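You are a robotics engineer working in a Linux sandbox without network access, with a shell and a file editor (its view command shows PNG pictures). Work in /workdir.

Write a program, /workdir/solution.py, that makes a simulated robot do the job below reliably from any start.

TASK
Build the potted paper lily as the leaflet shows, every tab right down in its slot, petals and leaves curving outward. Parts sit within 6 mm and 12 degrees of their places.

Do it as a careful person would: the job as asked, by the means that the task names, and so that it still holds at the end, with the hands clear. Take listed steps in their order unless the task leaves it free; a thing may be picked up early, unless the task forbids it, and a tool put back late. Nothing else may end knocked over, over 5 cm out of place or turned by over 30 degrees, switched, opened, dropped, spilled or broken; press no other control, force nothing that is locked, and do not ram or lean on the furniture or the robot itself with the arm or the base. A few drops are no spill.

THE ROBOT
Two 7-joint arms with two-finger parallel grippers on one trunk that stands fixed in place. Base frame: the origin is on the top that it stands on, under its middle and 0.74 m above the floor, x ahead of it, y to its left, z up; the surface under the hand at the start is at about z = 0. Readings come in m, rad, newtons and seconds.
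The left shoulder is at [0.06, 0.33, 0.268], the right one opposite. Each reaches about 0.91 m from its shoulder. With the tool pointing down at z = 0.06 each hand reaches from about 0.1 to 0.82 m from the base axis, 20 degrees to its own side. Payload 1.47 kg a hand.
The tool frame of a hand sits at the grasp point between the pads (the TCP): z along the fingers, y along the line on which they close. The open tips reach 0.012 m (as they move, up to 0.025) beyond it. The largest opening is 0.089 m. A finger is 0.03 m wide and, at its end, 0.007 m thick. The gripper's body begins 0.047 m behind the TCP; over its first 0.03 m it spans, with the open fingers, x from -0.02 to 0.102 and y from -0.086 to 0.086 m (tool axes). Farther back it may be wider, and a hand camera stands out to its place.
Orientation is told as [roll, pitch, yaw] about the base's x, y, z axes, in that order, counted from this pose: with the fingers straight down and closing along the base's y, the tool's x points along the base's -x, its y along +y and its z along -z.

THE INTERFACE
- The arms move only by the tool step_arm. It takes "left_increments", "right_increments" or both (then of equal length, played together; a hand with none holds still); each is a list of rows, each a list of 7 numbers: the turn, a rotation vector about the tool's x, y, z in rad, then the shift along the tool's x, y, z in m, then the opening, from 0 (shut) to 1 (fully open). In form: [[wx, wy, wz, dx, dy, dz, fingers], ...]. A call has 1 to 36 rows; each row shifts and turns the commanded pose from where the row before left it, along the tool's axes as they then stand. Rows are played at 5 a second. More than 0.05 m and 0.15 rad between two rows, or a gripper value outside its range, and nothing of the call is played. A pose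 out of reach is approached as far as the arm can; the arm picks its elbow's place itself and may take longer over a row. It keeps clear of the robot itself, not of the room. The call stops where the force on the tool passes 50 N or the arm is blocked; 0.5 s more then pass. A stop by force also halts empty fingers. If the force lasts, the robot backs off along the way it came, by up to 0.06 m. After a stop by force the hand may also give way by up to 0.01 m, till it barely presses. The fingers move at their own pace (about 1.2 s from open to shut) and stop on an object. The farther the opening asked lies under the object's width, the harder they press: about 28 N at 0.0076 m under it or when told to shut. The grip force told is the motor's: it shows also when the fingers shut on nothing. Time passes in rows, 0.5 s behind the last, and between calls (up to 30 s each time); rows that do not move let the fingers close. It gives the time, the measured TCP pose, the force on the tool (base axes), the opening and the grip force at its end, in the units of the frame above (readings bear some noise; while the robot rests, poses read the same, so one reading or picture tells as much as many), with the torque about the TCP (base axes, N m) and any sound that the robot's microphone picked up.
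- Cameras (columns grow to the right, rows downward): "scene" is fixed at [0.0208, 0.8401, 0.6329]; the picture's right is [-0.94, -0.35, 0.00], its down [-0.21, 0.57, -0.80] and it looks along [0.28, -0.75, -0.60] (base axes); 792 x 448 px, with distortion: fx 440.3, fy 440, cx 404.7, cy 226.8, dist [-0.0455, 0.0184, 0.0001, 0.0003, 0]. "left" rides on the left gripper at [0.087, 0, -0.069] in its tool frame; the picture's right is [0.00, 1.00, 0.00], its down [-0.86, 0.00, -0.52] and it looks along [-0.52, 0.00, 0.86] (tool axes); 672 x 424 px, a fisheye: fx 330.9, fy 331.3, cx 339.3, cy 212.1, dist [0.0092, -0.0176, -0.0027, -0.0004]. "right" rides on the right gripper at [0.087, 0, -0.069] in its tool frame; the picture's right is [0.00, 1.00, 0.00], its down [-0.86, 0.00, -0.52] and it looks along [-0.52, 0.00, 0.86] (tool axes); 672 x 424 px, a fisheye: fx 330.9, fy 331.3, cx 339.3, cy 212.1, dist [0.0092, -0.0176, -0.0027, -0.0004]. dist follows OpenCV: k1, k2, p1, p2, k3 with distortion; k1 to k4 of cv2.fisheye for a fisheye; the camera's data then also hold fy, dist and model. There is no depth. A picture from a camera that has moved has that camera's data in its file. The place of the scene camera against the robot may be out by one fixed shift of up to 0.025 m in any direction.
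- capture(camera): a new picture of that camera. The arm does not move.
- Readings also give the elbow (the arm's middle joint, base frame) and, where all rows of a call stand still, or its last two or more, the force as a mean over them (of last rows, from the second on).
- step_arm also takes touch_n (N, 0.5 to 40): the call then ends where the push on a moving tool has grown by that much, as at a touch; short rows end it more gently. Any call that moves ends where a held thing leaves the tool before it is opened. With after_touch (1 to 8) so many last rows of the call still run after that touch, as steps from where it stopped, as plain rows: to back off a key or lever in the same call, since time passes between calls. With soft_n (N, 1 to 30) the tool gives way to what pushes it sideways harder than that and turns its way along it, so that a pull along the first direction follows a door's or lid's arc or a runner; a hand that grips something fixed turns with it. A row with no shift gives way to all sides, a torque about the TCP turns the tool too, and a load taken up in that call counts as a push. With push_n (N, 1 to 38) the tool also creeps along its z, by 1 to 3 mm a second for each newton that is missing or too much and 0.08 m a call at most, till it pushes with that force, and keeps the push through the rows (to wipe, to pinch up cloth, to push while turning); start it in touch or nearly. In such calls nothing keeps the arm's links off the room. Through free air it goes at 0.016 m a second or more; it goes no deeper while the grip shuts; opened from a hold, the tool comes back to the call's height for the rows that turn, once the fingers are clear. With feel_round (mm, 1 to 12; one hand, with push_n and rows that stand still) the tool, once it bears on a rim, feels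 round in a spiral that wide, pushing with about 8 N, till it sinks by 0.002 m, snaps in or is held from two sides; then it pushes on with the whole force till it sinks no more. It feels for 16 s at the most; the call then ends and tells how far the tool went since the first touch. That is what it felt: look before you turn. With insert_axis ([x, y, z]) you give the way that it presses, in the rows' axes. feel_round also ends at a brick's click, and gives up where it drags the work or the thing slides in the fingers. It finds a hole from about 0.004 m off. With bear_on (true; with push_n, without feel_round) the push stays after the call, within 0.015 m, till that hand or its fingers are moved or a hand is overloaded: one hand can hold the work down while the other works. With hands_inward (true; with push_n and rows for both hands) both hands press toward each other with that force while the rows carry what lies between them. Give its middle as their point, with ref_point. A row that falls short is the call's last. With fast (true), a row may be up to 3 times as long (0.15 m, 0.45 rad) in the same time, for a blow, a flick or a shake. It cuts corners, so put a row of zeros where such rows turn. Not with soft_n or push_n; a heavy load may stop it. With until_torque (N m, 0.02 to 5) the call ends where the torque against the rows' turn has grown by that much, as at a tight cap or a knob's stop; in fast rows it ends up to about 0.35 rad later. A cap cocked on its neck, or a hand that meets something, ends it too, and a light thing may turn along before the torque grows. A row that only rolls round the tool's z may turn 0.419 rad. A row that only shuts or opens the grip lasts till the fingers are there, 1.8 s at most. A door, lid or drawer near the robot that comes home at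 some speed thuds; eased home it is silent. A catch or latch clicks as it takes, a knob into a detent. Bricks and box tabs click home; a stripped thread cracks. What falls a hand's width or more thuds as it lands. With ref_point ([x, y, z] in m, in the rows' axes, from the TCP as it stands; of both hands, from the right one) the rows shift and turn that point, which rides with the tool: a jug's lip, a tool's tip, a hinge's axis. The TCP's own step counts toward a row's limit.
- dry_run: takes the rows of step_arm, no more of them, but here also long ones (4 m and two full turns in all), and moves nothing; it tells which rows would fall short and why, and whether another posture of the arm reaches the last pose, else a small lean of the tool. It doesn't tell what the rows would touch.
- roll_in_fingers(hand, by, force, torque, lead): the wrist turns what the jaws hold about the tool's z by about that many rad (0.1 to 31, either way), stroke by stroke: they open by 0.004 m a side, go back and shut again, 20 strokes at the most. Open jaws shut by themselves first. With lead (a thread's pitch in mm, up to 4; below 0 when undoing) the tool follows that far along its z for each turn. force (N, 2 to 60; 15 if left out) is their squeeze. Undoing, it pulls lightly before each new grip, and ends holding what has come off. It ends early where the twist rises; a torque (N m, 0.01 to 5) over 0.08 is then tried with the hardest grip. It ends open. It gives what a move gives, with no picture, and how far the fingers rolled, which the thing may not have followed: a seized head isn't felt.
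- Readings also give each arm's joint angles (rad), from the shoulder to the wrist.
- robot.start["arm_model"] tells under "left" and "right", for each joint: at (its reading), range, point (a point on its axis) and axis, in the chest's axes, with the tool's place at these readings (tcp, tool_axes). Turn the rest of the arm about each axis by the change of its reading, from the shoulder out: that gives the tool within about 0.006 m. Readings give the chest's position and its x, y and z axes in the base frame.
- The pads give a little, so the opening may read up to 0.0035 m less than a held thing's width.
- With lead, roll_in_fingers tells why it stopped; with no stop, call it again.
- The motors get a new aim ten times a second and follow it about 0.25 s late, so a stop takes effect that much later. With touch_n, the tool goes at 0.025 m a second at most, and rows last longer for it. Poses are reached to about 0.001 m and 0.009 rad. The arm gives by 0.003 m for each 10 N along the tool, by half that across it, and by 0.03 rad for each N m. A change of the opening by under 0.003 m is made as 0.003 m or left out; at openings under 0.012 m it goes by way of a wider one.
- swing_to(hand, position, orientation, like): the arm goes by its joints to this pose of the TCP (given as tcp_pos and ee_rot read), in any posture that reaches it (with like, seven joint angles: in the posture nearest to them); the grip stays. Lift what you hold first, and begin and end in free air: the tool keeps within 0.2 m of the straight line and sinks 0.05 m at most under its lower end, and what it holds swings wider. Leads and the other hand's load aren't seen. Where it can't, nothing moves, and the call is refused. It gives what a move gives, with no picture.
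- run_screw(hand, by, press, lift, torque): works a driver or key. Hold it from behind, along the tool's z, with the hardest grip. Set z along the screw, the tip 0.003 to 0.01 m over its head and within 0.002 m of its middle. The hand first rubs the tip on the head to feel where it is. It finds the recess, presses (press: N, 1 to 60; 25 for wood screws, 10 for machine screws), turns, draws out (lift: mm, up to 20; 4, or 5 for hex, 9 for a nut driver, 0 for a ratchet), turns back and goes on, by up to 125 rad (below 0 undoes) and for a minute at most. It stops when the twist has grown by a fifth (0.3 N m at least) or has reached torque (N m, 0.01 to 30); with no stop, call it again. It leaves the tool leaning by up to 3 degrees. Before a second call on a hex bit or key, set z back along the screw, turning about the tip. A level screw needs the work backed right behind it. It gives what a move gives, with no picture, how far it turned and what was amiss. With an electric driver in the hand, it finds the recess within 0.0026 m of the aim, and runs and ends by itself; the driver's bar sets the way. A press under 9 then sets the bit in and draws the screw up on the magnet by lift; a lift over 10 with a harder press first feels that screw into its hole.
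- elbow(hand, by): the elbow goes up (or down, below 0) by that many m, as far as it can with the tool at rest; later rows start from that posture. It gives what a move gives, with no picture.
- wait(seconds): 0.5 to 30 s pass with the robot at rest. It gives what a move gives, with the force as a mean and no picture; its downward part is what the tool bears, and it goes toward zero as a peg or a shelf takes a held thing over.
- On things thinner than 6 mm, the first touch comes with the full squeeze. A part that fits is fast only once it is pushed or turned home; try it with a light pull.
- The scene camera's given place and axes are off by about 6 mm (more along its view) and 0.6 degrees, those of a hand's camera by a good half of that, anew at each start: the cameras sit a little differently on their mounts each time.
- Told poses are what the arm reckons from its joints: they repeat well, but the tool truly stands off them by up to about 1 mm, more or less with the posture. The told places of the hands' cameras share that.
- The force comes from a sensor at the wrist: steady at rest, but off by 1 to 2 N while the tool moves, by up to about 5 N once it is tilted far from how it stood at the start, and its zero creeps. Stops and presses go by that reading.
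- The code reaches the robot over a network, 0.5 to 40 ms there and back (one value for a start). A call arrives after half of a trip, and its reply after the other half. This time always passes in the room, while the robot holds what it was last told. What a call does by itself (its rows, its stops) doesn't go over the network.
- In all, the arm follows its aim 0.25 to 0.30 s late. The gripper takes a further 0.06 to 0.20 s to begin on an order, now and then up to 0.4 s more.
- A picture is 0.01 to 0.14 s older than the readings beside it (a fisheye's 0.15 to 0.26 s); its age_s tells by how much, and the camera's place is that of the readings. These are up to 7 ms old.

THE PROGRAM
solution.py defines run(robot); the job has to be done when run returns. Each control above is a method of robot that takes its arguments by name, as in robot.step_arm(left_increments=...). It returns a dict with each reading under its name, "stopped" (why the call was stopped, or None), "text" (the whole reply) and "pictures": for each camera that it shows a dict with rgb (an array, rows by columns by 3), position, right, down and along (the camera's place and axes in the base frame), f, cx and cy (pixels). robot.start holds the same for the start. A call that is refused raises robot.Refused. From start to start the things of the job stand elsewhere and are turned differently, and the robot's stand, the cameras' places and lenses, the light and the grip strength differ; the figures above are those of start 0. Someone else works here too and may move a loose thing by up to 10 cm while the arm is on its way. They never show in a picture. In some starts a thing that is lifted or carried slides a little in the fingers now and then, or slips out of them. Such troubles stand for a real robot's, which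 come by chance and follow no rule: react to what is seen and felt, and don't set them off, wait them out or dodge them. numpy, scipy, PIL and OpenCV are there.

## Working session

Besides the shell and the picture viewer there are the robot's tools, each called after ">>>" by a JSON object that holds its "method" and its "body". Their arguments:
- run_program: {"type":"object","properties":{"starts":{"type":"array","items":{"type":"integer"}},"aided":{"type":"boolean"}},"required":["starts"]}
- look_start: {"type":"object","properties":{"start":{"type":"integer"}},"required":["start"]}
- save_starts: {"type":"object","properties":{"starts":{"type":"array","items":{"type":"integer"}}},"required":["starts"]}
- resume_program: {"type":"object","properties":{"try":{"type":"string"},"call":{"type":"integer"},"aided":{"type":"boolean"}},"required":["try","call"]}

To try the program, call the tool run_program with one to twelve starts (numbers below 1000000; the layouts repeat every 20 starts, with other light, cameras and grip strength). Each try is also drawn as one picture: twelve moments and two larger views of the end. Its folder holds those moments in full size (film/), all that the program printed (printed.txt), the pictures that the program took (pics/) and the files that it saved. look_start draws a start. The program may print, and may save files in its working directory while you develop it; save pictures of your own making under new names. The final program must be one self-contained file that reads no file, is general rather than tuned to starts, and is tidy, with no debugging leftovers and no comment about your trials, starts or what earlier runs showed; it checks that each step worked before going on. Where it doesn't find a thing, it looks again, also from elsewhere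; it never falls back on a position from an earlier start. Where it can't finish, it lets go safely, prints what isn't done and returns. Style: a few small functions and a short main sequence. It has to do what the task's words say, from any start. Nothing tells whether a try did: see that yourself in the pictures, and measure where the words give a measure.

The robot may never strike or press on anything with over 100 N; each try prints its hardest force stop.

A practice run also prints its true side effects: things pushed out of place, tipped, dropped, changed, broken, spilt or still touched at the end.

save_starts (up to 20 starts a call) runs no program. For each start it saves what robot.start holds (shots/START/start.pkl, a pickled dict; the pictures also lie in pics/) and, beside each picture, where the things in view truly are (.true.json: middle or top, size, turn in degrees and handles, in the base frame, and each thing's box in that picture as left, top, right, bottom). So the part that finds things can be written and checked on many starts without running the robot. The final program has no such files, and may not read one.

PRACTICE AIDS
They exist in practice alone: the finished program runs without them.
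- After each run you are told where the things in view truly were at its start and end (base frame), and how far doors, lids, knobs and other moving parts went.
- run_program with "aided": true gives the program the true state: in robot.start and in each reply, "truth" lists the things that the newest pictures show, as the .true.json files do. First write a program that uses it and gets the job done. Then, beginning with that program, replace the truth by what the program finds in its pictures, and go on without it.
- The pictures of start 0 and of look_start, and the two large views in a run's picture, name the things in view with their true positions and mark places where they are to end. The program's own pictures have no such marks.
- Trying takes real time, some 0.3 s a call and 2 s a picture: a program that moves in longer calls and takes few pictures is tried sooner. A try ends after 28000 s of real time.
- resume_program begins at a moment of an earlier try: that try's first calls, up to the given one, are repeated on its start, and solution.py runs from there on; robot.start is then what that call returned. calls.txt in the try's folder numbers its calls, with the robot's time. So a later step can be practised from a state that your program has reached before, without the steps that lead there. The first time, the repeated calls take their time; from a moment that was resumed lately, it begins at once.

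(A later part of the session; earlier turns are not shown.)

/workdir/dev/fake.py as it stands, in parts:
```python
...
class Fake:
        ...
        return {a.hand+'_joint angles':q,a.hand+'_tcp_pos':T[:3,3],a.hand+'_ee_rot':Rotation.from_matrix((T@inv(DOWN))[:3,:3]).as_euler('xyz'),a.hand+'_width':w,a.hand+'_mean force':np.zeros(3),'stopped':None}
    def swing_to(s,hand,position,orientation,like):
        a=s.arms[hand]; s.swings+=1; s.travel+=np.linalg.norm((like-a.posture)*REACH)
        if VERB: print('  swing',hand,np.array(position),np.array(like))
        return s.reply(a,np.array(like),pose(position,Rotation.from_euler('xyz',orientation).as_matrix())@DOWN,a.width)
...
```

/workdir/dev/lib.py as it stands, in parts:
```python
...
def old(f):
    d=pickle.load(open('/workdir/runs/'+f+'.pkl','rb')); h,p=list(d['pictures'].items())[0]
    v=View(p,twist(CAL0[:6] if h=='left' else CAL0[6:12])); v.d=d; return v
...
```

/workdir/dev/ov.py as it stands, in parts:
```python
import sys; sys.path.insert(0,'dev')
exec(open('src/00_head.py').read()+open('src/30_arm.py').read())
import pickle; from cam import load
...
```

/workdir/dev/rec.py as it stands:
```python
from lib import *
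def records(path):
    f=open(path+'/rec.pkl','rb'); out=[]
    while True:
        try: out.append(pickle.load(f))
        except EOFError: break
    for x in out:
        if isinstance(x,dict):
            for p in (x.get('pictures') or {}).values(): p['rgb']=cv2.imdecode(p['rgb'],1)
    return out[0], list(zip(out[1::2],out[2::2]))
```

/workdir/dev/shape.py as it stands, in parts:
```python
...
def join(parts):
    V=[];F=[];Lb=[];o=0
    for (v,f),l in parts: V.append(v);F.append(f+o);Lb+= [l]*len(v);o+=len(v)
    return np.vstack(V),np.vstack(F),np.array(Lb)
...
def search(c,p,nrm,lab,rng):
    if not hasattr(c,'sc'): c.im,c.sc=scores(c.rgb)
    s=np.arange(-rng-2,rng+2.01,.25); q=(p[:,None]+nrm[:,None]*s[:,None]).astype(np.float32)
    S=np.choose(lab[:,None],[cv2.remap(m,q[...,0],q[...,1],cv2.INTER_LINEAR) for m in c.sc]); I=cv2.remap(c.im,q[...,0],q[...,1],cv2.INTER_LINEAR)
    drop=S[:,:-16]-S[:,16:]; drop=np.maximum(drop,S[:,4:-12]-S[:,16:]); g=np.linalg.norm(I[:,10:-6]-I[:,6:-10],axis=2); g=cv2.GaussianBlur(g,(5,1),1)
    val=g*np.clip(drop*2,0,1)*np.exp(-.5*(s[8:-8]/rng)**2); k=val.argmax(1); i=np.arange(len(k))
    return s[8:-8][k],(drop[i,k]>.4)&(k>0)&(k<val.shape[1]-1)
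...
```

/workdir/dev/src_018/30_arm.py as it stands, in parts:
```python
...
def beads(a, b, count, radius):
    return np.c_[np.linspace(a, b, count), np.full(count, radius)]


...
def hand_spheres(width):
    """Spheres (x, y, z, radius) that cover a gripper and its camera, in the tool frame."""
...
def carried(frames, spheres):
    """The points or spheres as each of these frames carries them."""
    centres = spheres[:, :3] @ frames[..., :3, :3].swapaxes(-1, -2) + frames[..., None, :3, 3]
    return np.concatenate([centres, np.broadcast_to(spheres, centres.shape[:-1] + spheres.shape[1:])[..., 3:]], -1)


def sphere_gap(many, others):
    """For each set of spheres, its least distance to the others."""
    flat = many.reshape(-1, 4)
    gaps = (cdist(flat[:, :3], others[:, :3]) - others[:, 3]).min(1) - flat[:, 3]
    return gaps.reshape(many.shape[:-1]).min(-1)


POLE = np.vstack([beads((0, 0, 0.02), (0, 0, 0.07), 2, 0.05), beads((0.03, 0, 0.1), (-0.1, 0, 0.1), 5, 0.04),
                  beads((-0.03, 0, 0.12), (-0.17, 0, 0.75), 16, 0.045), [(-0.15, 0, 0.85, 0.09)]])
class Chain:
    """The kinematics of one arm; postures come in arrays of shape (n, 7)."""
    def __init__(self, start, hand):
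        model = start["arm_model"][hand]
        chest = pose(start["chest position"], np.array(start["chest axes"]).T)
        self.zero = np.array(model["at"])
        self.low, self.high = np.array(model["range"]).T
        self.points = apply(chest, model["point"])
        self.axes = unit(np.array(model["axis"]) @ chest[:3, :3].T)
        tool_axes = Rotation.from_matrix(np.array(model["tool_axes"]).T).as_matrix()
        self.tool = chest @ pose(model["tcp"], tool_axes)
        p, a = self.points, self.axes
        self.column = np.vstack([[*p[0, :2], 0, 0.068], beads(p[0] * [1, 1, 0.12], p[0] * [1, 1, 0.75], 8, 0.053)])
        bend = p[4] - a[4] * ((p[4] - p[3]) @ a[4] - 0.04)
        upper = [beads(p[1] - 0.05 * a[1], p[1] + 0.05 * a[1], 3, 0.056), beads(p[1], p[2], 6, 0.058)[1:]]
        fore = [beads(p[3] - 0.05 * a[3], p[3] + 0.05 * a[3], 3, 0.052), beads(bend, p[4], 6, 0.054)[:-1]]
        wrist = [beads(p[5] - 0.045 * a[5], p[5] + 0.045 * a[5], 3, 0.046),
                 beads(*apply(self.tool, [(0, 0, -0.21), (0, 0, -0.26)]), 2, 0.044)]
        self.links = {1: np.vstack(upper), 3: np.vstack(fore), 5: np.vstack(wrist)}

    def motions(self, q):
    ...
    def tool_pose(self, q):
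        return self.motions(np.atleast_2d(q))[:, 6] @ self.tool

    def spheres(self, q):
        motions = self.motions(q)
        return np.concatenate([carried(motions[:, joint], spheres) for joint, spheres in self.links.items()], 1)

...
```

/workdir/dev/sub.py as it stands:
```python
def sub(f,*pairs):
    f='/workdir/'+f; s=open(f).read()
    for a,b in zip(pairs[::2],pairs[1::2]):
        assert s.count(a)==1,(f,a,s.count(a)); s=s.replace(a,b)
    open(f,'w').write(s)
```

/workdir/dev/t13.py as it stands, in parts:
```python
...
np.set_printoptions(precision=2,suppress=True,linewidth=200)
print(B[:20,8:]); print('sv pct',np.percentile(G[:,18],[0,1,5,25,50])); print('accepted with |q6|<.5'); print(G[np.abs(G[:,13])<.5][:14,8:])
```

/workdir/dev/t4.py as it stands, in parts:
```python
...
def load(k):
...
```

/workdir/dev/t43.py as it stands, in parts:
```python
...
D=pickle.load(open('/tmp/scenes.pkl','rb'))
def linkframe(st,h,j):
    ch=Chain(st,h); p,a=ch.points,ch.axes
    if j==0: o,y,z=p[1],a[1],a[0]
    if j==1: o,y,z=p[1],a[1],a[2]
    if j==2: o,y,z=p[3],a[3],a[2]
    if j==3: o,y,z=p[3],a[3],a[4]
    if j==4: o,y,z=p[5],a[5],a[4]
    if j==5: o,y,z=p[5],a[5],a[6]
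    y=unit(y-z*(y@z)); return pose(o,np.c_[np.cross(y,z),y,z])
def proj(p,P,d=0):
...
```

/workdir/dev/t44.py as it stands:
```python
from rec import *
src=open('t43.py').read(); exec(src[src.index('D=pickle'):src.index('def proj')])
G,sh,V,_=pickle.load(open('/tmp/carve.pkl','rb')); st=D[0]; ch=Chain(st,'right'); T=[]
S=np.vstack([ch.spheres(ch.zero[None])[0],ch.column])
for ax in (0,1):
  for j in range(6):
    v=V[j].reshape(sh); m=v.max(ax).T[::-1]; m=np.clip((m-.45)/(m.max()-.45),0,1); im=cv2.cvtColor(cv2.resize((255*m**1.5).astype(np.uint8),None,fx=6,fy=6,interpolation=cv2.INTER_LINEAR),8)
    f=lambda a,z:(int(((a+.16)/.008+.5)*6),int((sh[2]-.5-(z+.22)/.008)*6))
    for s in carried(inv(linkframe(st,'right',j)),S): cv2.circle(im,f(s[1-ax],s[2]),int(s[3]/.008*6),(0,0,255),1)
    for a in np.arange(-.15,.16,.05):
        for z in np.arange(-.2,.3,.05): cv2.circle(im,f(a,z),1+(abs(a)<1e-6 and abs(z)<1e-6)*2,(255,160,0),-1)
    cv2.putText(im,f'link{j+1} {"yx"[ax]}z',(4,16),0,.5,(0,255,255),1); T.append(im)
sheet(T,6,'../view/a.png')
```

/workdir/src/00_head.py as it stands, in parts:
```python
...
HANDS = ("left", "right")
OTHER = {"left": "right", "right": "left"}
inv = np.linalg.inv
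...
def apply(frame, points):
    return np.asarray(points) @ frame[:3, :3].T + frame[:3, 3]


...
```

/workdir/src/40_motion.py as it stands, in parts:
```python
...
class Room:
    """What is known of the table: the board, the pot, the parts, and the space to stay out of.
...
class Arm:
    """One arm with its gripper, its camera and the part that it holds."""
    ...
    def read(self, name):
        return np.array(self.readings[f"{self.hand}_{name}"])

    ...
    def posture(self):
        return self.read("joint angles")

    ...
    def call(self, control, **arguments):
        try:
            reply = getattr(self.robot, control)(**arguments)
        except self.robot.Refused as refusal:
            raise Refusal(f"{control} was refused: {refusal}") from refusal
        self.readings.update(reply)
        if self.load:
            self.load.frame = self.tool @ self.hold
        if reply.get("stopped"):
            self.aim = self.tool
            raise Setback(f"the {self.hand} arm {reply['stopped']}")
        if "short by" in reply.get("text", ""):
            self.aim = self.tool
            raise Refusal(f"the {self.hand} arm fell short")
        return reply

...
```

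View /workdir/view/a.png

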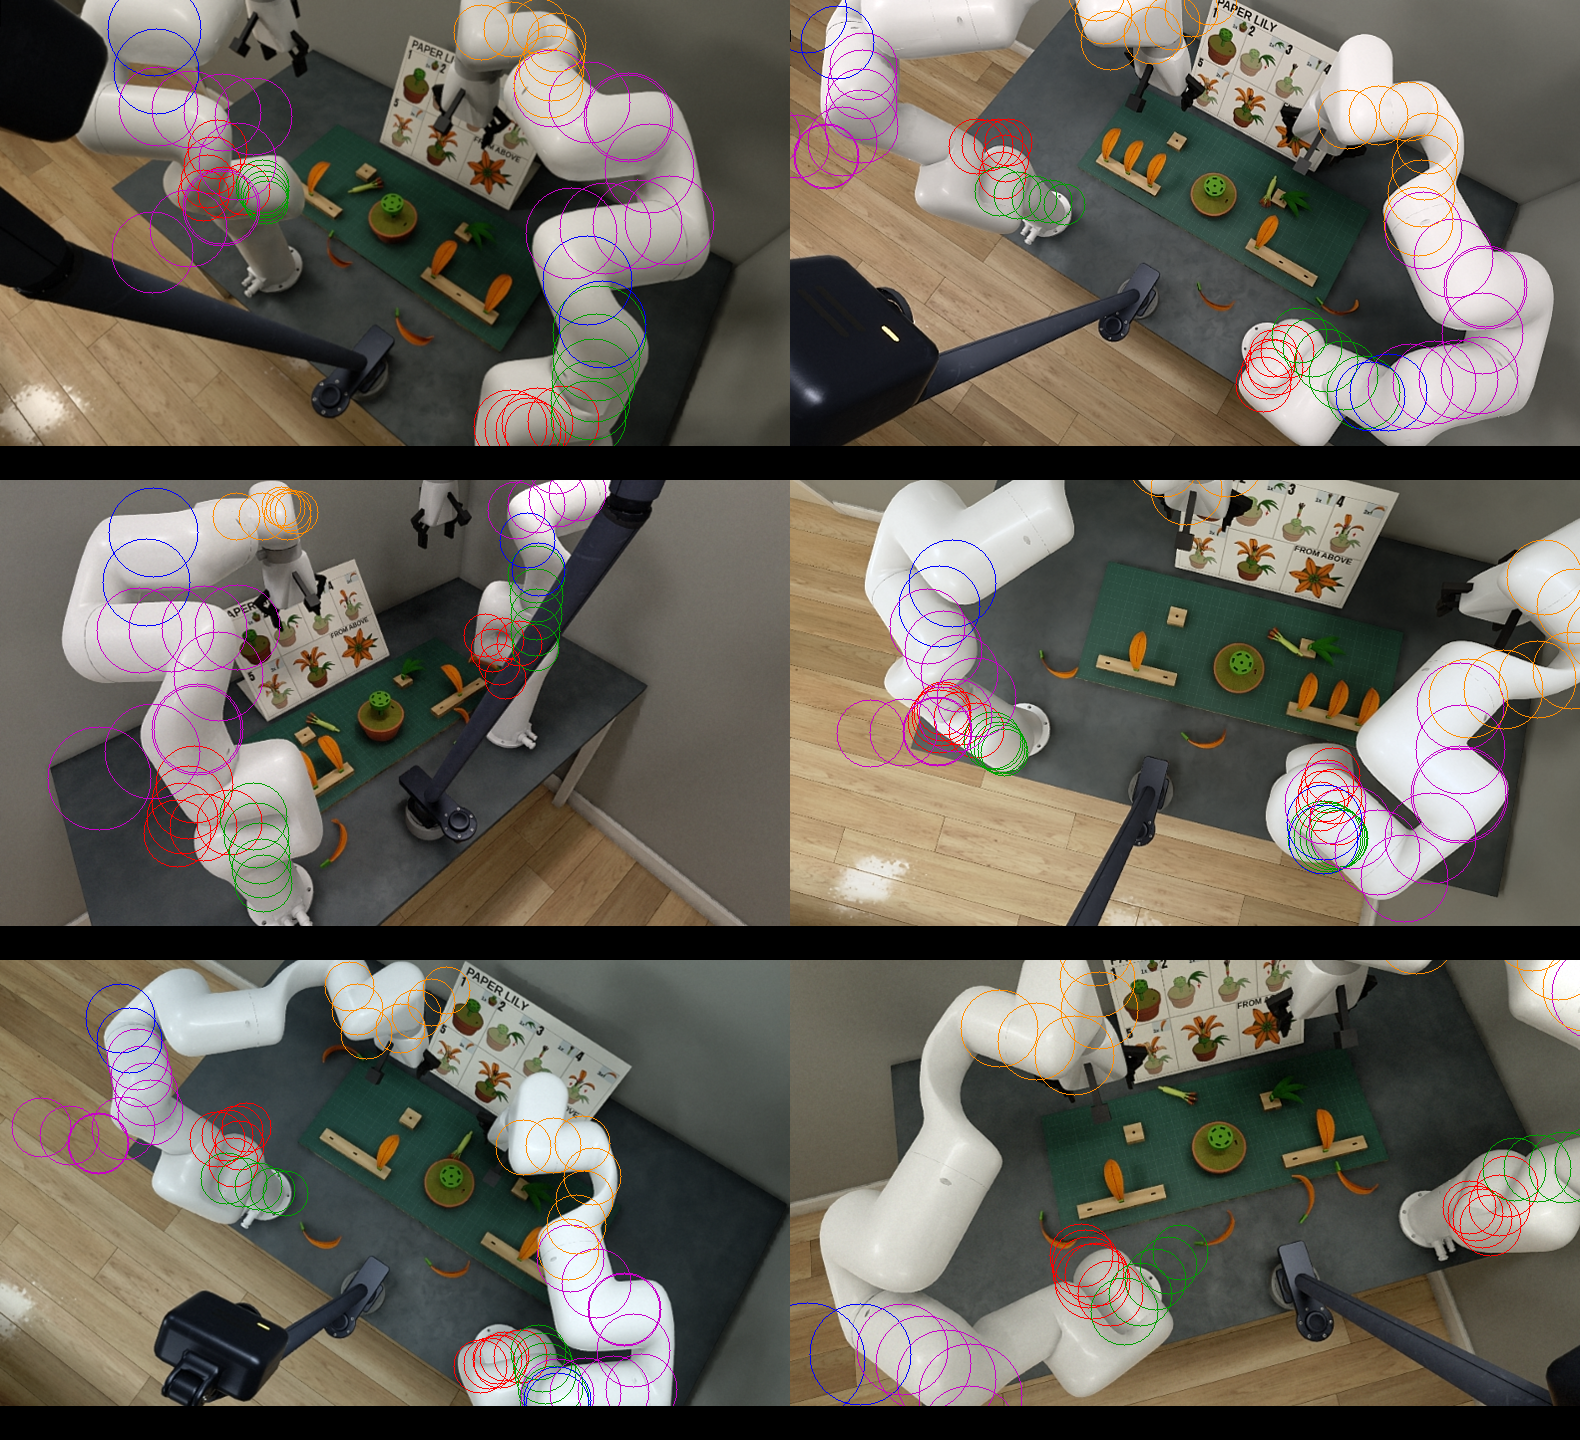

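```bash
cd /workdir/dev; export OMP_NUM_THREADS=1; python3 - <<'E'
s=open('t43.py').read()
s=s.replace("p,a=ch.points,ch.axes\n","p,a=ch.points,ch.axes*(1 if h=='right' else -1)\n").replace("np.c_[np.cross(y,z),y,z]","np.c_[np.cross(y,z)*(1 if h=='right' else -1),y,z]").replace("n=s+1","n=s+4")
open('t43.py','w').write(s)
E
python3 t43.py && python3 t44.py
```

```text
(no output)
```

View /workdir/view/a.png

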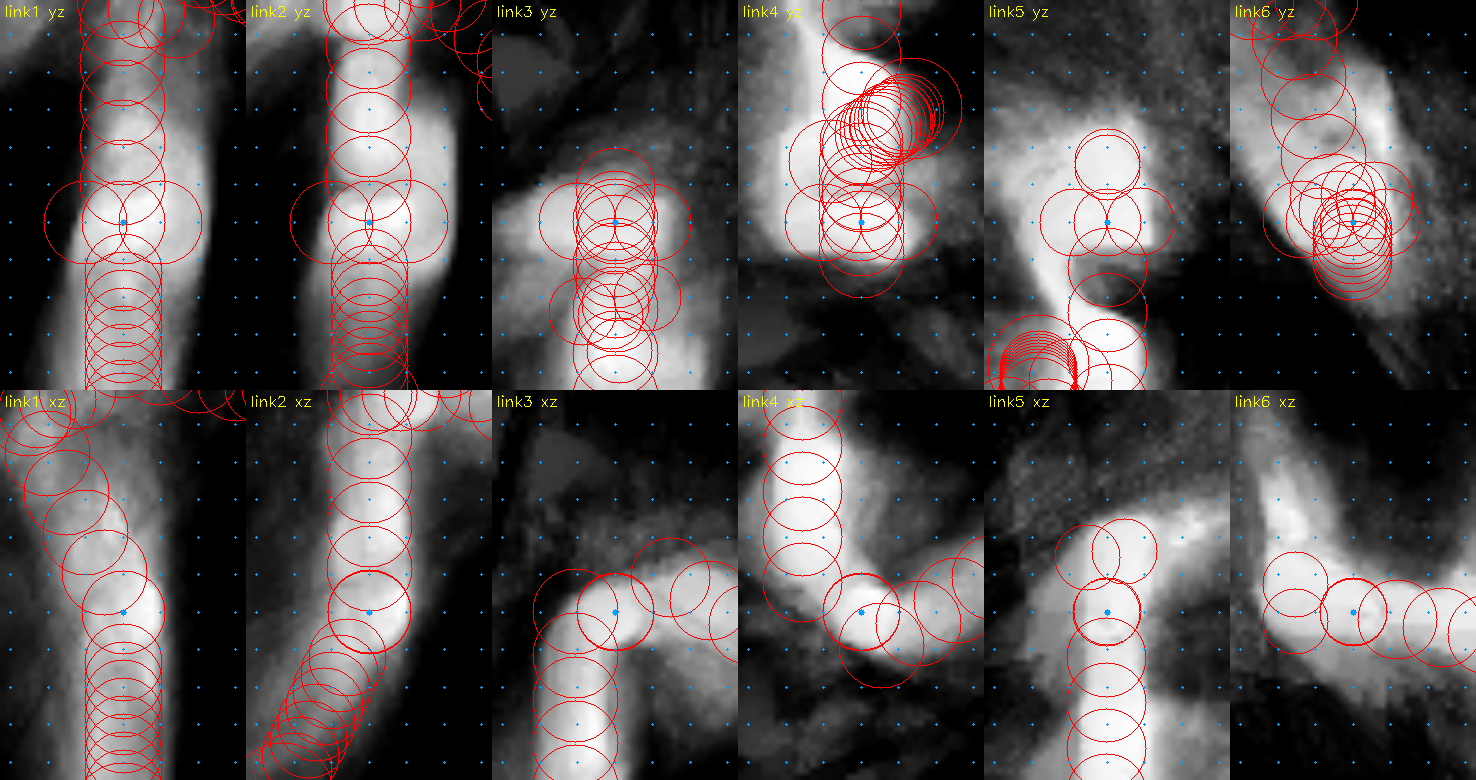

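```bash
cd /workdir/dev; export OMP_NUM_THREADS=1; cp -r ../src src_019; python3 - <<'E'
from sub import sub
sub('src/30_arm.py','''        p, a = self.points, self.axes
''','''        p, a = self.points, self.axes * np.sign(self.axes[0, 2])
''','''        bend = p[4] - a[4] * ((p[4] - p[3]) @ a[4] - 0.04)
        upper = [beads(p[1] - 0.05 * a[1], p[1] + 0.05 * a[1], 3, 0.056), beads(p[1], p[2], 6, 0.058)[1:]]
        fore = [beads(p[3] - 0.05 * a[3], p[3] + 0.05 * a[3], 3, 0.052), beads(bend, p[4], 6, 0.054)[:-1]]
        wrist = [beads(p[5] - 0.045 * a[5], p[5] + 0.045 * a[5], 3, 0.046),
                 beads(*apply(self.tool, [(0, 0, -0.21), (0, 0, -0.26)]), 2, 0.044)]
        self.links = {1: np.vstack(upper), 3: np.vstack(fore), 5: np.vstack(wrist)}
''','''        shoulder, elbow, bend = p[1] + 0.07 * a[1], p[3] - 0.07 * a[3], p[4] - 0.255 * a[4]
        upper = [beads(p[1] - 0.015 * a[1], p[2] - 0.04 * a[2], 5, 0.056), beads(shoulder, shoulder + 0.115 * a[2], 3, 0.058)]
        fore = [beads(p[3] + 0.015 * a[3], p[3] - 0.015 * a[3], 2, 0.054), beads(elbow, bend - 0.07 * a[3], 3, 0.06),
                beads(bend, bend + 0.11 * a[4], 3, 0.052)]
        neck = beads(p[5] - 0.04 * a[5] - 0.1 * a[4], p[5] - 0.07 * a[5], 3, 0.048)
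        wrist = [beads(p[5] - 0.025 * a[5], p[5] + 0.02 * a[5], 2, 0.048),
                 beads(*apply(self.tool, [(0, 0, -0.21), (0, 0, -0.26)]), 2, 0.046)]
        self.links = {1: np.vstack(upper), 3: np.vstack(fore), 4: neck, 5: np.vstack(wrist)}
''')
s=open('t44.py').read()
s=s.replace("for s in carried(inv(linkframe(st,'right',j)),S):","for s in carried(inv(linkframe(st,'right',j)),np.vstack([ch.links[k] for k in {0:[1],1:[1],2:[1,3],3:[3,4],4:[4,5],5:[5]}[j]])):").replace("st=D[0]","st=D[11]")
open('t44.py','w').write(s)
E
python3 t44.py; cat t31.py
```

```text
# modelled gaps where step_arm fell short in free air
from lib import *
def recs(path):
    f=open(path+'/rec.pkl','rb'); out=[]
    while True:
        try: out.append(pickle.load(f))
        except EOFError: break
    return out[0], list(zip(out[1::2],out[2::2]))
class Rb: pass
for d in sorted(sum((glob.glob('../runs/'+p) for p in sys.argv[1:]),[])):
    if not os.path.exists(d+'/rec.pkl'): continue
    s,R=recs(d); rb=Rb(); rb.start=s; rd=dict(s); room=Room()
    A={h:Arm(rb,rd,room,h) for h in HANDS}; last=None
    for i,((name,kw),r) in enumerate(R):
        if isinstance(r,str): why=r; continue
        rd.update(r)
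        if name=='step_arm' and kw.get('touch_n')==10 and 'short' in r['text']:
            h='left' if 'left_increments' in kw else 'right'; a=A[h]; o=A[OTHER[h]]
            q=a.posture[None]; L=a.chain.spheres(q)[0]; H=carried(a.chain.tool_pose(q),hand_spheres(a.width))[0]
            groups={'up':L[:8],'fore':L[8:16],'wrist':L[16:],'hand':H}
            ob=o.body(o.posture,hand_spheres(o.width))
            others={'pole':POLE,'ocol':o.chain.column,'oarm':ob[len(o.chain.column):],'col':a.chain.column}
            G=sorted((round(float(sphere_gap(g[None],x)[0])*1000),gn,xn) for gn,g in groups.items() for xn,x in others.items() if (gn,xn)!=('up','col'))
            if G[:2]!=last: print(d[8:],i+1,h,(a.tool[:3,3]*1000).round(),G[:3], r['text'][r['text'].find('short')-60:][:160].replace('\n',' ') if last is None else '')
            last=G[:2]
```

View /workdir/view/a.png

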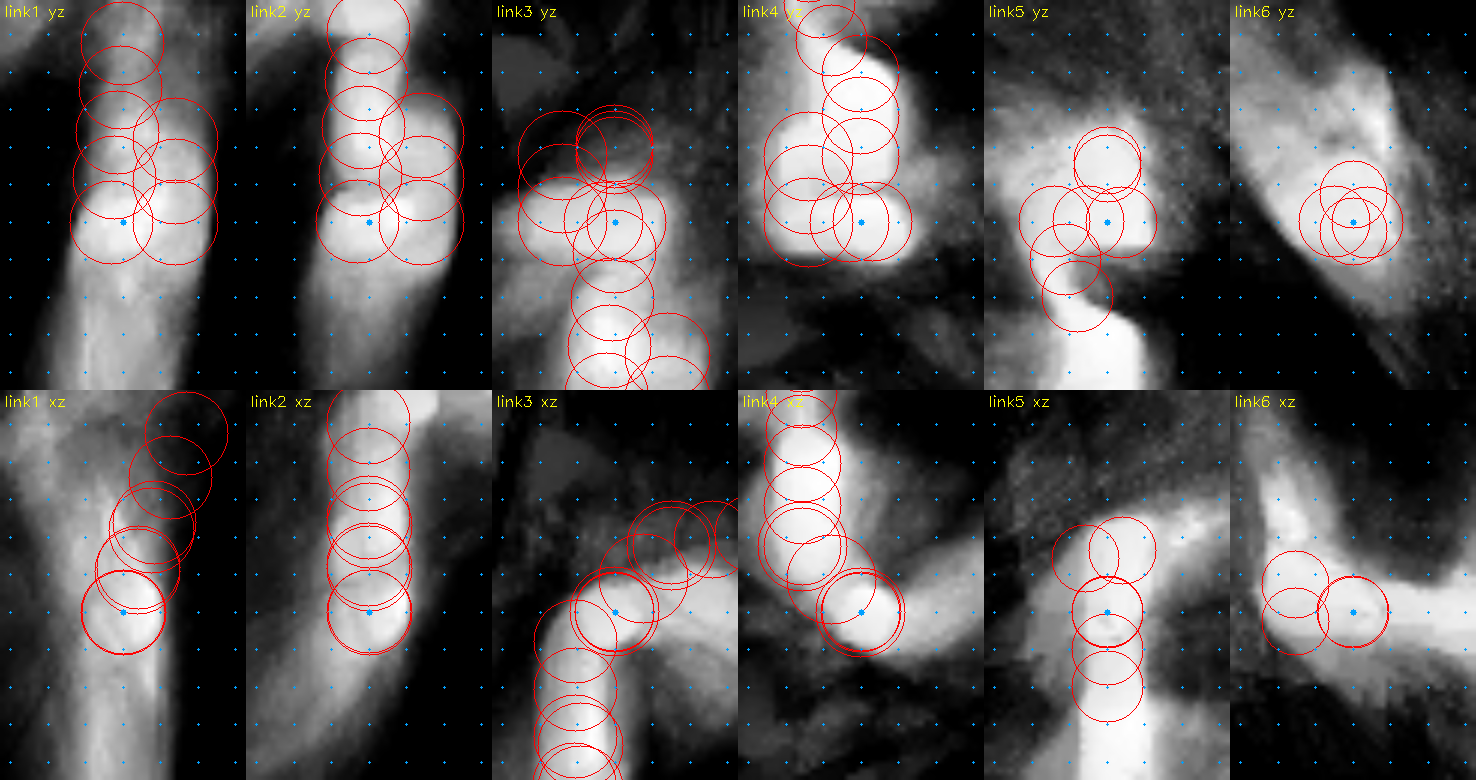

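```bash
cd /workdir/dev; export OMP_NUM_THREADS=1; cat > t46.py <<'E'
# modelled gaps along refused and accepted swings
from lib import *
import re,collections
def recs(path):
    f=open(path+'/rec.pkl','rb'); out=[]
    while True:
        try: x=pickle.load(f)
        except EOFError: break
        if isinstance(x,dict): x.pop('pictures',None)
        out.append(x)
    return out[0], list(zip(out[1::2],out[2::2]))
class Rb: pass
rows=[]
for d in sorted(sum((glob.glob('../runs/'+p) for p in sys.argv[1:]),[])):
    if not os.path.exists(d+'/rec.pkl'): continue
    s,R=recs(d); rb=Rb(); rb.start=s; rd=dict(s); room=Room()
    A={h:Arm(rb,rd,room,h) for h in HANDS}
    for i,((name,kw),r) in enumerate(R):
        def gaps(a,o,Q):
            L=a.chain.spheres(Q); H=carried(a.chain.tool_pose(Q),hand_spheres(round(a.width,3)))
            ol=o.chain.spheres(o.posture[None])[0]; oh=carried(o.tool,hand_spheres(round(o.width,3)))
            f=lambda a,b:(np.linalg.norm(a[:,:,None,:3]-b[:,None,:,:3],axis=-1)-a[:,:,None,3]-b[:,None,:,3]).min()
            g=lambda x,y:sphere_gap(x,y).min()
            return dict(pole=min(g(L,POLE),g(H,POLE)),ll=g(L,np.vstack([ol,o.chain.column])),hl=min(g(H,np.vstack([ol,o.chain.column])),g(L,oh)),hh=g(H,oh),col=min(g(H,a.chain.column),g(L[:,8:],a.chain.column)),
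                 fold=f(np.concatenate([L[:,16:],H],1),L[:,:8]),cam=f(H[:,-1:],L[:,8:19]),ex=L[:,8:10,0].mean(1).min(),tx=a.chain.tool_pose(Q)[:,0,3].min(),q4=Q[:,3].max()/1000*100,q6=Q[:,5].min()/1000*100)
        if name=='swing_to':
            a=A[kw['hand']]; G=gaps(a,A[OTHER[a.hand]],np.linspace(a.posture,kw['like'],7)[1:]); rows.append((d[8:],i+1,a.hand[0],r if isinstance(r,str) else None,G,np.array(kw['like']),a.posture))
        if isinstance(r,str): continue
        rd.update(r)
        if name=='step_arm' and ('short by' in r['text'] or 'on the other' in r['text']):
            h='left' if 'left_increments' in kw else 'right'; a=A[h]; rows.append((d[8:],i+1,h[0],'SHORT '+r['text'][max(0,r['text'].find('short by')):][:150].replace('\n',' '),gaps(a,A[OTHER[h]],a.posture[None]),a.posture,a.posture))
pickle.dump(rows,open('/tmp/swings.pkl','wb'))
E
cat > t47.py <<'E'
from lib import *
import re,collections
rows=pickle.load(open('/tmp/swings.pkl','rb')); ok=[r for r in rows if r[3] is None]; keys=list(ok[0][4])
print(len(ok),'accepted')
for k in keys: v=np.sort([r[4][k] for r in ok])*1000; print(k,v[[0,1,2,5,10,20,50,100]].round(), v[-3:].round() if k=='q4' else '')
C=collections.Counter(re.sub(r'[-\d.]+','#',r[3])[:230] for r in rows if r[3]); 
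for k,v in C.most_common(): print(v,k)
last=None
for r in rows:
    if r[3]:
        if last and last[0]==r[0] and r[1]-last[1]<6 and r[3][:5]==last[3][:5]: last=r; continue
        last=r; print(r[0][:3]+r[0][9:],r[1],r[2],r[3][:5],' '.join(f'{k}={v*1000:.0f}' for k,v in r[4].items() if v<.045 and k not in('ex','q4','q6') or k=='ex' and v<-.08 or k=='q4' and v>.285 or k=='q6' and v<.03 or k=='tx' and v<.12))
E
python3 t46.py '01[789]_*' && python3 t47.py | head -90
```

```text
4911 accepted
pole [15. 18. 20. 24. 30. 39. 49. 55.] 
ll [-8. -3. -3.  3.  7. 10. 22. 37.] 
hl [ 5.  5.  5.  6.  7. 10. 19. 26.] 
hh [-28. -27. -18.  -8.   4.  26.  41.  60.] 
col [29. 41. 46. 49. 52. 63. 77. 87.] 
fold [ 2.  2.  2.  2.  3.  8. 14. 35.] 
cam [39. 40. 43. 45. 47. 54. 64. 81.] 
ex [-113. -113. -113. -111. -110. -107. -100.  -93.] 
tx [-169. -117.  -22.    4.   46.   65.   91.  106.] 
q4 [ 57.  59.  65.  74.  85. 105. 128. 151.] [299. 299. 300.]
q6 [-159. -158. -158. -158. -152. -141. -115.  -64.] 
281 it found no way there; nothing moved
6 SHORT short by # m and # rad) right_tcp_pos: [#, #, #] right_ee_rot: [#, #, #] right_wrist_force: [#, #, #] right_
5 SHORT short by # m and # rad) right joints allow a turn about the tool's z of: [#, #] chest position: [#, #, #] chest axes: [[#, 
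5 SHORT short by # m and # rad) right joints allow a turn about the tool's z of: [#, #] chest position: [#, #, #] chest axes: [[#
4 SHORT short by # m and # rad) right joints allow a turn about the tool's z of: [#, #] chest position: [#, #, #] chest axes: [[#, #
4 SHORT short by # m and # rad) right_tcp_pos: [#, #, #] right_ee_rot: [#, #, #] right_wrist_force: [#, #, #] rig
4 SHORT short by # m and # rad) right_tcp_pos: [#, #, #] right_ee_rot: [#, #, #] right_wrist_force: [#, #, #] righ
3 SHORT short by # m and # rad) right joints allow a turn about the tool's z of: [#, #] chest position: [#, #, #] chest axes: [[#,
3 SHORT short by # m and # rad) right_tcp_pos: [#, #, #] right_ee_rot: [#, #, #] right_wrist_force: [#, #, #] right
3 SHORT short by # m and # rad) right_tcp_pos: [#, #, #] right_ee_rot: [#, #, #] right_wrist_force: [#, #, #] ri
2 SHORT clock: # left_tcp_pos: [#, #, #] left_ee_rot: [#, #, #] left_wrist_force: [#, #, #] left_torque: [#, #,
1 SHORT clock: # left_tcp_pos: [#, #, #] left_ee_rot: [#, #, #] left_wrist_force: [#, #, #] left_torque: [#, #
0171 474 l it fo ll=22 hl=8
01718 297 l it fo q4=291 q6=-49
0172 123 l it fo fold=10
0172 490 l it fo q6=-44
0172 523 r it fo q6=-77
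0174 289 l it fo ll=-2 hl=-4
0174 446 r it fo fold=-9 ex=-92 tx=108 q6=-118
0174 493 l it fo ll=17 hl=4
0174 548 r it fo col=26 fold=-13 ex=-108 tx=112 q6=-120
0174 606 r it fo fold=-3 ex=-82 tx=110 q6=-130
0174 664 r it fo col=39 fold=-13 ex=-110 tx=112 q6=-122
0174 727 r it fo fold=-6 ex=-89 tx=109 q6=-122
018134 598 r it fo ll=-22 hl=11 tx=40
018134 605 r SHORT ll=-6 hl=18 tx=87
018134 606 r it fo ll=-11 hl=10 tx=87
018134 616 r SHORT ll=-8 hl=14 tx=89
018134 617 r it fo ll=-22 hl=12 tx=40
018134 620 r SHORT ll=-8 hl=14 tx=89
018134 621 r it fo ll=-8 hl=17 tx=94
018134 624 r SHORT ll=-8 hl=14 tx=89
018134 626 r it fo ll=-22 hl=12 tx=40
018134 629 r SHORT ll=-7 hl=23 tx=85
018134 653 r it fo ll=-1 hl=11 tx=68
018134 658 r SHORT ll=4 hl=14 tx=74
018134 660 r it fo ll=-1 hl=11 tx=68
018134 665 r SHORT ll=8 hl=15 tx=80
018134 667 r it fo ll=-1 hl=11 tx=68
018134 672 r SHORT ll=6 hl=14 tx=79
018134 673 r it fo ll=-2 hl=6 tx=70
018134 678 r SHORT ll=5 hl=13 tx=78
018134 679 r it fo ll=-2 hl=6 tx=70
018134 683 r SHORT ll=5 hl=13 tx=78
018134 709 r it fo ll=-1 hl=11 tx=68
018134 714 r SHORT ll=7 hl=15 tx=77
018134 716 r it fo ll=-1 hl=11 tx=68
018134 721 r SHORT ll=6 hl=14 tx=77
018134 723 r it fo ll=-1 hl=11 tx=68
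018134 728 r SHORT ll=6 hl=15 tx=73
018155 305 r SHORT hl=10
01824 187 l it fo ll=-15 hl=0
01824 191 l SHORT ll=-6 hl=4
01824 193 l it fo ll=-20 hl=4 tx=94
01824 197 l SHORT ll=-9 hl=17
01824 198 l it fo ll=-23 hl=1 tx=107
01824 201 l SHORT ll=-9 hl=17
01824 202 l it fo ll=-14 hl=13 tx=112
01824 205 l SHORT ll=-9 hl=17
01824 206 l it fo ll=-14 hl=13
01824 207 l SHORT ll=-9 hl=17
01824 297 r it fo fold=-11 ex=-99 tx=110 q4=285 q6=-114
01824 387 l it fo ll=4 hl=1
01824 392 l SHORT ll=35 hl=9
01824 394 l it fo ll=-7 hl=-4 tx=114
01824 398 l SHORT ll=5 hl=6
01824 399 l it fo ll=-7 hl=-4 tx=114
01824 401 l SHORT ll=5 hl=6
01824 403 l it fo ll=-7 hl=-4 tx=114
01824 407 l SHORT ll=5 hl=4
01824 408 l it fo ll=-7 hl=-4 tx=114
01824 410 l SHORT ll=5 hl=4
01824 412 l it fo ll=-7 hl=-4 tx=114
01824 416 l SHORT ll=5 hl=4
01824 514 r it fo ll=1 hl=3 tx=105
01824 519 r SHORT ll=5 hl=8 tx=111
01824 767 l it fo ll=17 hl=3 tx=120
01824 771 l SHORT ll=38 hl=14
```

```bash
cd /workdir/dev; export OMP_NUM_THREADS=1; python3 t47.py | tail -n +91 | grep -v "^018"; python3 t46.py '01[2-6]_*' && python3 t47.py | grep -v "SHORT short" | head -70
```

```text
019203 457 l it fo q6=-20
019203 583 l it fo pole=28 hl=27 q6=-49
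019203 667 r it fo hl=3 hh=-15
019203 672 r SHORT hl=17 hh=-5
019203 677 r it fo hl=33 hh=-21
019203 691 r SHORT hl=42 hh=-8
019203 692 l it fo hh=-7 ex=-86
019203 708 l SHORT hh=2 ex=-101
019226 531 r it fo q6=-67
019250 1141 r it fo q6=-47
019272 345 r it fo ex=-86 q6=-106
019272 468 l it fo q6=-50
01947 351 l it fo q6=-29
01947 409 l it fo q6=-38
1769 accepted
pole [ 19.  24.  31.  34.  39.  47.  73. 103.] 
ll [ 11.  17.  18.  27.  37.  57. 124. 178.] 
hl [  6.  15.  23.  24.  35.  46.  66. 117.] 
hh [ 36.  37.  40.  43.  50.  65. 109. 166.] 
col [ 51.  63.  63.  69.  96. 118. 153. 168.] 
fold [ 25.  28.  30.  40.  48.  68.  92. 116.] 
cam [ 78.  81.  81.  94.  96.  99.  99. 104.] 
ex [-209. -206. -204. -198. -190. -182. -160. -138.] 
tx [-380. -369. -320. -258. -223. -102.   -7.   76.] 
q4 [ 74.  81.  83. 100. 113. 130. 146. 162.] [296. 298. 300.]
q6 [-151. -146. -144. -139. -129. -122. -104.  -80.] 
86 it found no way there; nothing moved
0120 197 r SHORT ll=2 hl=8
01211 431 r it fo ex=-123 q4=287
01218 131 l it fo ll=33 hl=12
01218 392 r it fo q6=-64
0130 10 l it fo 
0130 60 l it fo 
0130 156 l it fo ex=-97
0130 193 l it fo 
01311 56 l it fo ex=-114 tx=-35
01311 69 l it fo 
01311 77 l it fo 
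01311 85 l it fo 
01311 113 l it fo 
0138 118 l it fo 
0138 179 l it fo 
01418 2 r it fo q6=-54
01418 11 r it fo q6=-40
01418 28 r it fo q6=-56
01418 73 r it fo q6=-40
01418 90 r it fo q6=-55
```

```bash
cd /workdir/dev; export OMP_NUM_THREADS=1; cat > t48.py <<'E'
from lib import *
import re
for d in sorted(sum((glob.glob('../runs/'+p) for p in sys.argv[1:]),[])):
    if not os.path.exists(d+'/rec.pkl'): continue
    f=open(d+'/rec.pkl','rb'); st=pickle.load(f); n=0; cnt=0; hard=0
    while True:
        try: c=pickle.load(f); r=pickle.load(f)
        except Exception: break
        n+=1
        if isinstance(r,dict):
            m=re.search(r'hardest press.*?(\d+) N',r['text']); hard=int(m.group(1)) if m else hard
            for line in r['text'].split('\n'):
                if re.search('leant|on the other|on its own|touch(es|ed) ',line) and cnt<3:
                    cnt+=1; h='left' if 'left' in line[:12] else 'right'
                    print(d[8:],n,line[:130],r.get(h+'_elbow'),np.round(r.get(h+'_joint angles',0),2))
    if hard: print('   ',d[8:],'hardest',hard)
E
python3 t48.py '00[5-9]_*' '01*'
```

```text
019_start203 672 stopped in row 6 (right hand): the force on the tool changed by as much as was asked (hand on the other arm); the commanded pose n [0.074, -0.3061, 0.5641] [ 0.66 -0.09  0.21  1.81  0.1   1.34 -2.25]
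019_start203 691 stopped in row 3 (right hand): the force on the tool changed by as much as was asked (hand on the other arm); the commanded pose n [0.095, -0.2918, 0.561] [ 0.61 -0.    0.22  1.77  0.    1.36 -2.32]
019_start203 708 stopped in row 4 (left hand): the force on the tool changed by as much as was asked (hand on the other arm); the commanded pose no [0.096, -0.2921, 0.5609] [ 0.6   0.    0.21  1.76  0.01  1.37 -2.33]
019_start272 282 the right forearm leant on something, up to 192 N [-0.0589, -0.4099, 0.529] [ 0.53 -0.68 -0.16  2.59  0.78  1.24 -2.58]
    019_start272 hardest 190
```

```bash
cd /workdir/dev; export OMP_NUM_THREADS=1; ls -d ../runs/01[2-6]*; cat > t49.py <<'E'
from lib import *
for d in sorted(sum((glob.glob('../runs/'+p) for p in sys.argv[1:]),[])):
    if not os.path.exists(d+'/rec.pkl'): continue
    f=open(d+'/rec.pkl','rb'); st=pickle.load(f); n=0; rd=dict(st); cnt=0; ch={h:Chain(st,h) for h in HANDS}
    while True:
        try: (name,kw)=pickle.load(f); r=pickle.load(f)
        except Exception: break
        n+=1
        if name=='swing_to':
            h=kw['hand']; ex=ch[h].spheres(np.array(kw['like'])[None])[0,8:10,0].mean()
            if ex<-.115 and cnt<6:
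                cnt+=1; print(d[8:],n,h,'ex %.3f'%ex,np.round(kw['like'],2), r if isinstance(r,str) else ('dq %.2f'%np.abs(np.array(r[h+'_joint angles'])-kw['like']).max(), r[h+'_elbow'][0]))
E
python3 t49.py '01[2-6]*'
```

```text
../runs/012_start0
../runs/012_start11
../runs/012_start18
../runs/012_start5
../runs/013_start0
../runs/013_start11
../runs/013_start5
../runs/013_start8
../runs/014_start18
../runs/015_start18
../runs/016_start18
012_start0 1 left ex -0.120 [ 0.56 -0.98 -0.03  2.45 -0.11  1.42 -1.08] ('dq 0.00', -0.1199)
012_start0 2 left ex -0.190 [ 0.47 -1.33  0.28  2.66 -0.02  1.34  0.6 ] ('dq 0.01', -0.1909)
012_start0 356 right ex -0.182 [ 0.05 -1.13  0.01  2.5  -0.3   1.04 -2.32] ('dq 0.00', -0.1831)
012_start11 2 left ex -0.172 [ 0.58 -1.3   0.24  2.66 -0.11  1.35  0.69] ('dq 0.02', -0.175)
012_start11 294 left ex -0.152 [-0.29 -0.98 -0.37  2.09  0.24  1.72  0.46] ('dq 0.01', -0.1508)
012_start11 356 right ex -0.171 [-0.11 -1.07  0.03  2.92  0.89  1.41  0.68] ('dq 0.01', -0.1709)
012_start11 368 right ex -0.124 [-0.33 -0.87 -0.15  2.51  0.32  1.57 -0.79] ('dq 0.02', -0.1272)
012_start11 431 right ex -0.123 [-0.61 -0.99 -0.2   2.87  1.5   1.97  0.08] it found no way there; nothing moved
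012_start18 2 left ex -0.190 [ 0.47 -1.33  0.28  2.66 -0.02  1.34  0.6 ] ('dq 0.01', -0.1919)
012_start18 6 left ex -0.131 [ 0.34 -0.92  0.11  2.47  0.15  1.57 -0.93] ('dq 0.01', -0.13)
012_start5 2 left ex -0.172 [ 0.58 -1.3   0.24  2.66 -0.11  1.35  0.69] ('dq 0.02', -0.175)
013_start0 2 right ex -0.124 [-0.11 -0.85 -0.02  2.05 -0.02  1.94 -1.7 ] ('dq 0.00', -0.124)
013_start0 24 left ex -0.167 [-0.34 -1.05 -0.55  2.16  0.16 -0.3   1.22] ('dq 1.41', -0.117)
013_start0 34 left ex -0.126 [-0.22 -0.88  0.28  2.21  0.51  0.6   0.84] ('dq 0.02', -0.1261)
013_start0 86 left ex -0.147 [-0.06 -0.92 -0.47  2.3  -0.98 -0.22  0.26] ('dq 0.66', -0.0841)
013_start0 98 left ex -0.116 [-0.41 -0.74 -0.9   2.11 -0.51  1.13 -0.71] ('dq 0.02', -0.1143)
013_start0 99 left ex -0.198 [-0.48 -1.17 -1.28  2.12  0.15  1.36 -0.02] ('dq 0.01', -0.196)
013_start11 3 right ex -0.126 [-0.03 -0.85 -0.05  2.05 -0.04  1.94 -1.65] ('dq 0.02', -0.126)
013_start11 7 left ex -0.148 [-0.15 -0.92 -0.6   2.09  0.38  1.64 -0.22] ('dq 0.00', -0.148)
013_start11 8 left ex -0.187 [-0.13 -1.16 -0.04  1.88  0.06  0.67 -0.42] ('dq 0.01', -0.186)
013_start11 10 left ex -0.120 [-0.22 -0.85  0.03  1.88  0.33  0.99 -0.35] ('dq 0.02', -0.1221)
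013_start11 12 left ex -0.126 [ 0.14 -0.86 -0.24  1.64 -0.71  0.57 -0.25] ('dq 0.01', -0.1259)
013_start11 13 left ex -0.144 [ 0.07 -0.93 -0.1   1.88 -0.26  0.73 -0.91] ('dq 0.01', -0.143)
013_start5 2 right ex -0.126 [-0.04 -0.85 -0.05  2.05 -0.04  1.94 -1.66] ('dq 0.01', -0.1249)
013_start5 6 left ex -0.126 [ 0.56 -1.06 -0.36  2.4   0.44  1.02 -1.2 ] ('dq 0.00', -0.126)
013_start5 8 left ex -0.133 [ 0.67 -1.27 -0.49  2.28  0.56  0.89 -1.91] ('dq 0.02', -0.135)
013_start5 11 left ex -0.130 [ 0.22 -0.9  -0.47  2.35  1.62  0.18 -2.44] ('dq 0.04', -0.1289)
013_start5 12 left ex -0.126 [-0.04 -0.85 -0.24  2.12  2.07 -0.03 -1.87] ('dq 0.02', -0.1259)
013_start5 15 left ex -0.132 [-0.49 -0.83 -0.95  2.08  0.57 -0.78 -0.7 ] ('dq 0.06', -0.126)
013_start8 3 right ex -0.126 [-0.03 -0.85 -0.05  2.05 -0.04  1.94 -1.65] ('dq 0.02', -0.1251)
013_start8 64 left ex -0.143 [-0.56 -1.   -0.55  1.88 -1.78 -0.03  0.8 ] ('dq 0.56', -0.035)
013_start8 75 left ex -0.166 [-0.32 -1.13  0.28  1.99 -1.25  0.18  0.53] ('dq 0.60', -0.1483)
013_start8 81 left ex -0.122 [ 0.04 -0.77  0.89  2.54 -0.37  1.02  0.62] ('dq 0.01', -0.1201)
013_start8 82 left ex -0.159 [ 0.22 -0.96  0.73  2.54 -0.05  0.62  0.2 ] ('dq 0.01', -0.1579)
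013_start8 100 left ex -0.191 [ 0.16 -1.15  0.63  2.14 -0.36  1.01 -0.27] ('dq 0.48', -0.111)
```

```bash
cd /workdir/runs; for r in 015_start18 016_start18; do ls $r; tail -25 $r/solution.py | cut -c1-220; head -40 $r/printed.txt | cut -c1-200; done; grep -c ELBOW_BACK 01[2-7]_start18/solution.py
```

```text
film
film.png
log.txt
pics
printed.txt
rec.pkl
solution.py
MODEL = {'arm_model': {'left': {'at': [0.85207, -0.06667, 0.11118, 1.67936, 0.00716, 1.52891, -2.17852], 'range': [[-3.05433, 3.05433], [-2.02458, 2.05949], [-3.05433, 3.05433], [-0.05236, 3.15905], [-3.05433, 3.05433], 
def _run(robot):
    start = dict(robot.start, **MODEL)
    room, readings = Room(), dict(robot.start); robot.start = start
    arms = left, right = [Arm(robot, readings, room, hand) for hand in HANDS]
    left.other, right.other = right, left
    g = np.random.default_rng(3)
    room.distance = lambda p, ignore=None: np.min([p[..., 2] - 0.25, np.maximum(p[..., 2] - 0.33, 0.46 - p[..., 0]), 0.62 - p[..., 0], 0.8 + p[..., 1]], 0)
    arm = right; home = np.array([0.53, -0.65, -0.63, 1.96, 1.75, -0.67, 0.84])
    def tr(q):
        try: arm.hop(np.array(q), None); return True
        except Refusal: return False
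    arm.swing(home)
    for phase in range(2):
        log('PHASE', phase); g = np.random.default_rng(3)
        T = [[0.08, -0.63, -0.56, 2.15, 1.1, -0.06, 0.53], [0.22, -0.57, -0.4, 2.25, 1.05, 0.1, 0.78], [-0.01, -0.52, -0.47, 1.88, 0.88, 0.41, 0.68]]
        T += [home + np.eye(7)[j] * d for j, d in ((5, .3), (5, .6), (5, 1), (5, 1.5), (4, -.4), (4, -.8), (4, -1.4), (4, .6), (6, 1), (6, -1), (0, -.5), (2, .6))]
        T += [home + g.normal((0, .2, .2, 0, -.5, .7, 0), (.2, .1, .2, .15, .6, .6, .6)) for _ in range(25)]
        for q in T:
            ok = tr(q); d = np.abs(arm.posture - q).max(); back = tr(home) if ok else None
            log('TEST', np.round(q, 2), ok, back, round(d, 2) if ok else '')
            if ok and not back:
                for k in range(8):
                    if tr(home + g.normal(0, .1, 7)) and tr(home): break
        if phase == 0: arm.jaws(0)
Traceback (most recent call last):
  File "solution.py", line 1450, in run
    _run(REC[0]); print('real', round(time.time() - t))
    ~~~~^^^^^^^^
  File "solution.py", line 1465, in _run
    arm.swing(home)
    ~~~~~~~~~^^^^^^
  File "solution.py", line 844, in swing
    for via in self.route(goal, detour):
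               ~~~~~~~~~~^^^^^^^^^^^^^^
  File "solution.py", line 838, in route
    raise Setback(f"the {self.hand} arm finds no free way")
<run_path>.Setback: the right arm finds no free way
calls.txt
film
film.png
log.txt
pics
printed.txt
rec.pkl
solution.py
MODEL = {'arm_model': {'left': {'at': [0.85207, -0.06667, 0.11118, 1.67936, 0.00716, 1.52891, -2.17852], 'range': [[-3.05433, 3.05433], [-2.02458, 2.05949], [-3.05433, 3.05433], [-0.05236, 3.15905], [-3.05433, 3.05433], 
def _run(robot):
    start = dict(robot.start, **MODEL)
    room, readings = Room(), dict(robot.start); robot.start = start
    arms = left, right = [Arm(robot, readings, room, hand) for hand in HANDS]
    left.other, right.other = right, left
    g = np.random.default_rng(3)
    room.distance = lambda p, ignore=None: np.min([p[..., 2] - 0.15, np.maximum(p[..., 2] - 0.27, 0.52 - p[..., 0]), 0.68 - p[..., 0], 0.8 + p[..., 1]], 0)
    arm = right; home = np.array([0.53, -0.65, -0.63, 1.96, 1.75, -0.67, 0.84])
    def tr(q):
        try: arm.hop(np.array(q), None); return True
        except Refusal: return False
    left.swing(np.array([-0.57, -0.48, -0.32, 2.03, -0.14, 1.57, 0.71])); arm.swing(home)
    for phase in range(2):
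        log('PHASE', phase); g = np.random.default_rng(3)
        T = [[0.08, -0.63, -0.56, 2.15, 1.1, -0.06, 0.53], [0.22, -0.57, -0.4, 2.25, 1.05, 0.1, 0.78], [-0.01, -0.52, -0.47, 1.88, 0.88, 0.41, 0.68]]
        T += [home + np.eye(7)[j] * d for j, d in ((5, .3), (5, .6), (5, 1), (5, 1.5), (4, -.4), (4, -.8), (4, -1.4), (4, .6), (6, 1), (6, -1), (0, -.5), (2, .6))]
        T += [home + g.normal((0, .2, .2, 0, -.5, .7, 0), (.2, .1, .2, .15, .6, .6, .6)) for _ in range(25)]
        for q in T:
            ok = tr(q); d = np.abs(arm.posture - q).max(); back = tr(home) if ok else None
            log('TEST', np.round(q, 2), ok, back, round(d, 2) if ok else '')
            if ok and not back:
                for k in range(8):
                    if tr(home + g.normal(0, .1, 7)) and tr(home): break
        if phase == 0: arm.jaws(0)
real 211
012_start18/solution.py:0
014_start18/solution.py:0
015_start18/solution.py:0
016_start18/solution.py:0
017_start18/solution.py:2
```

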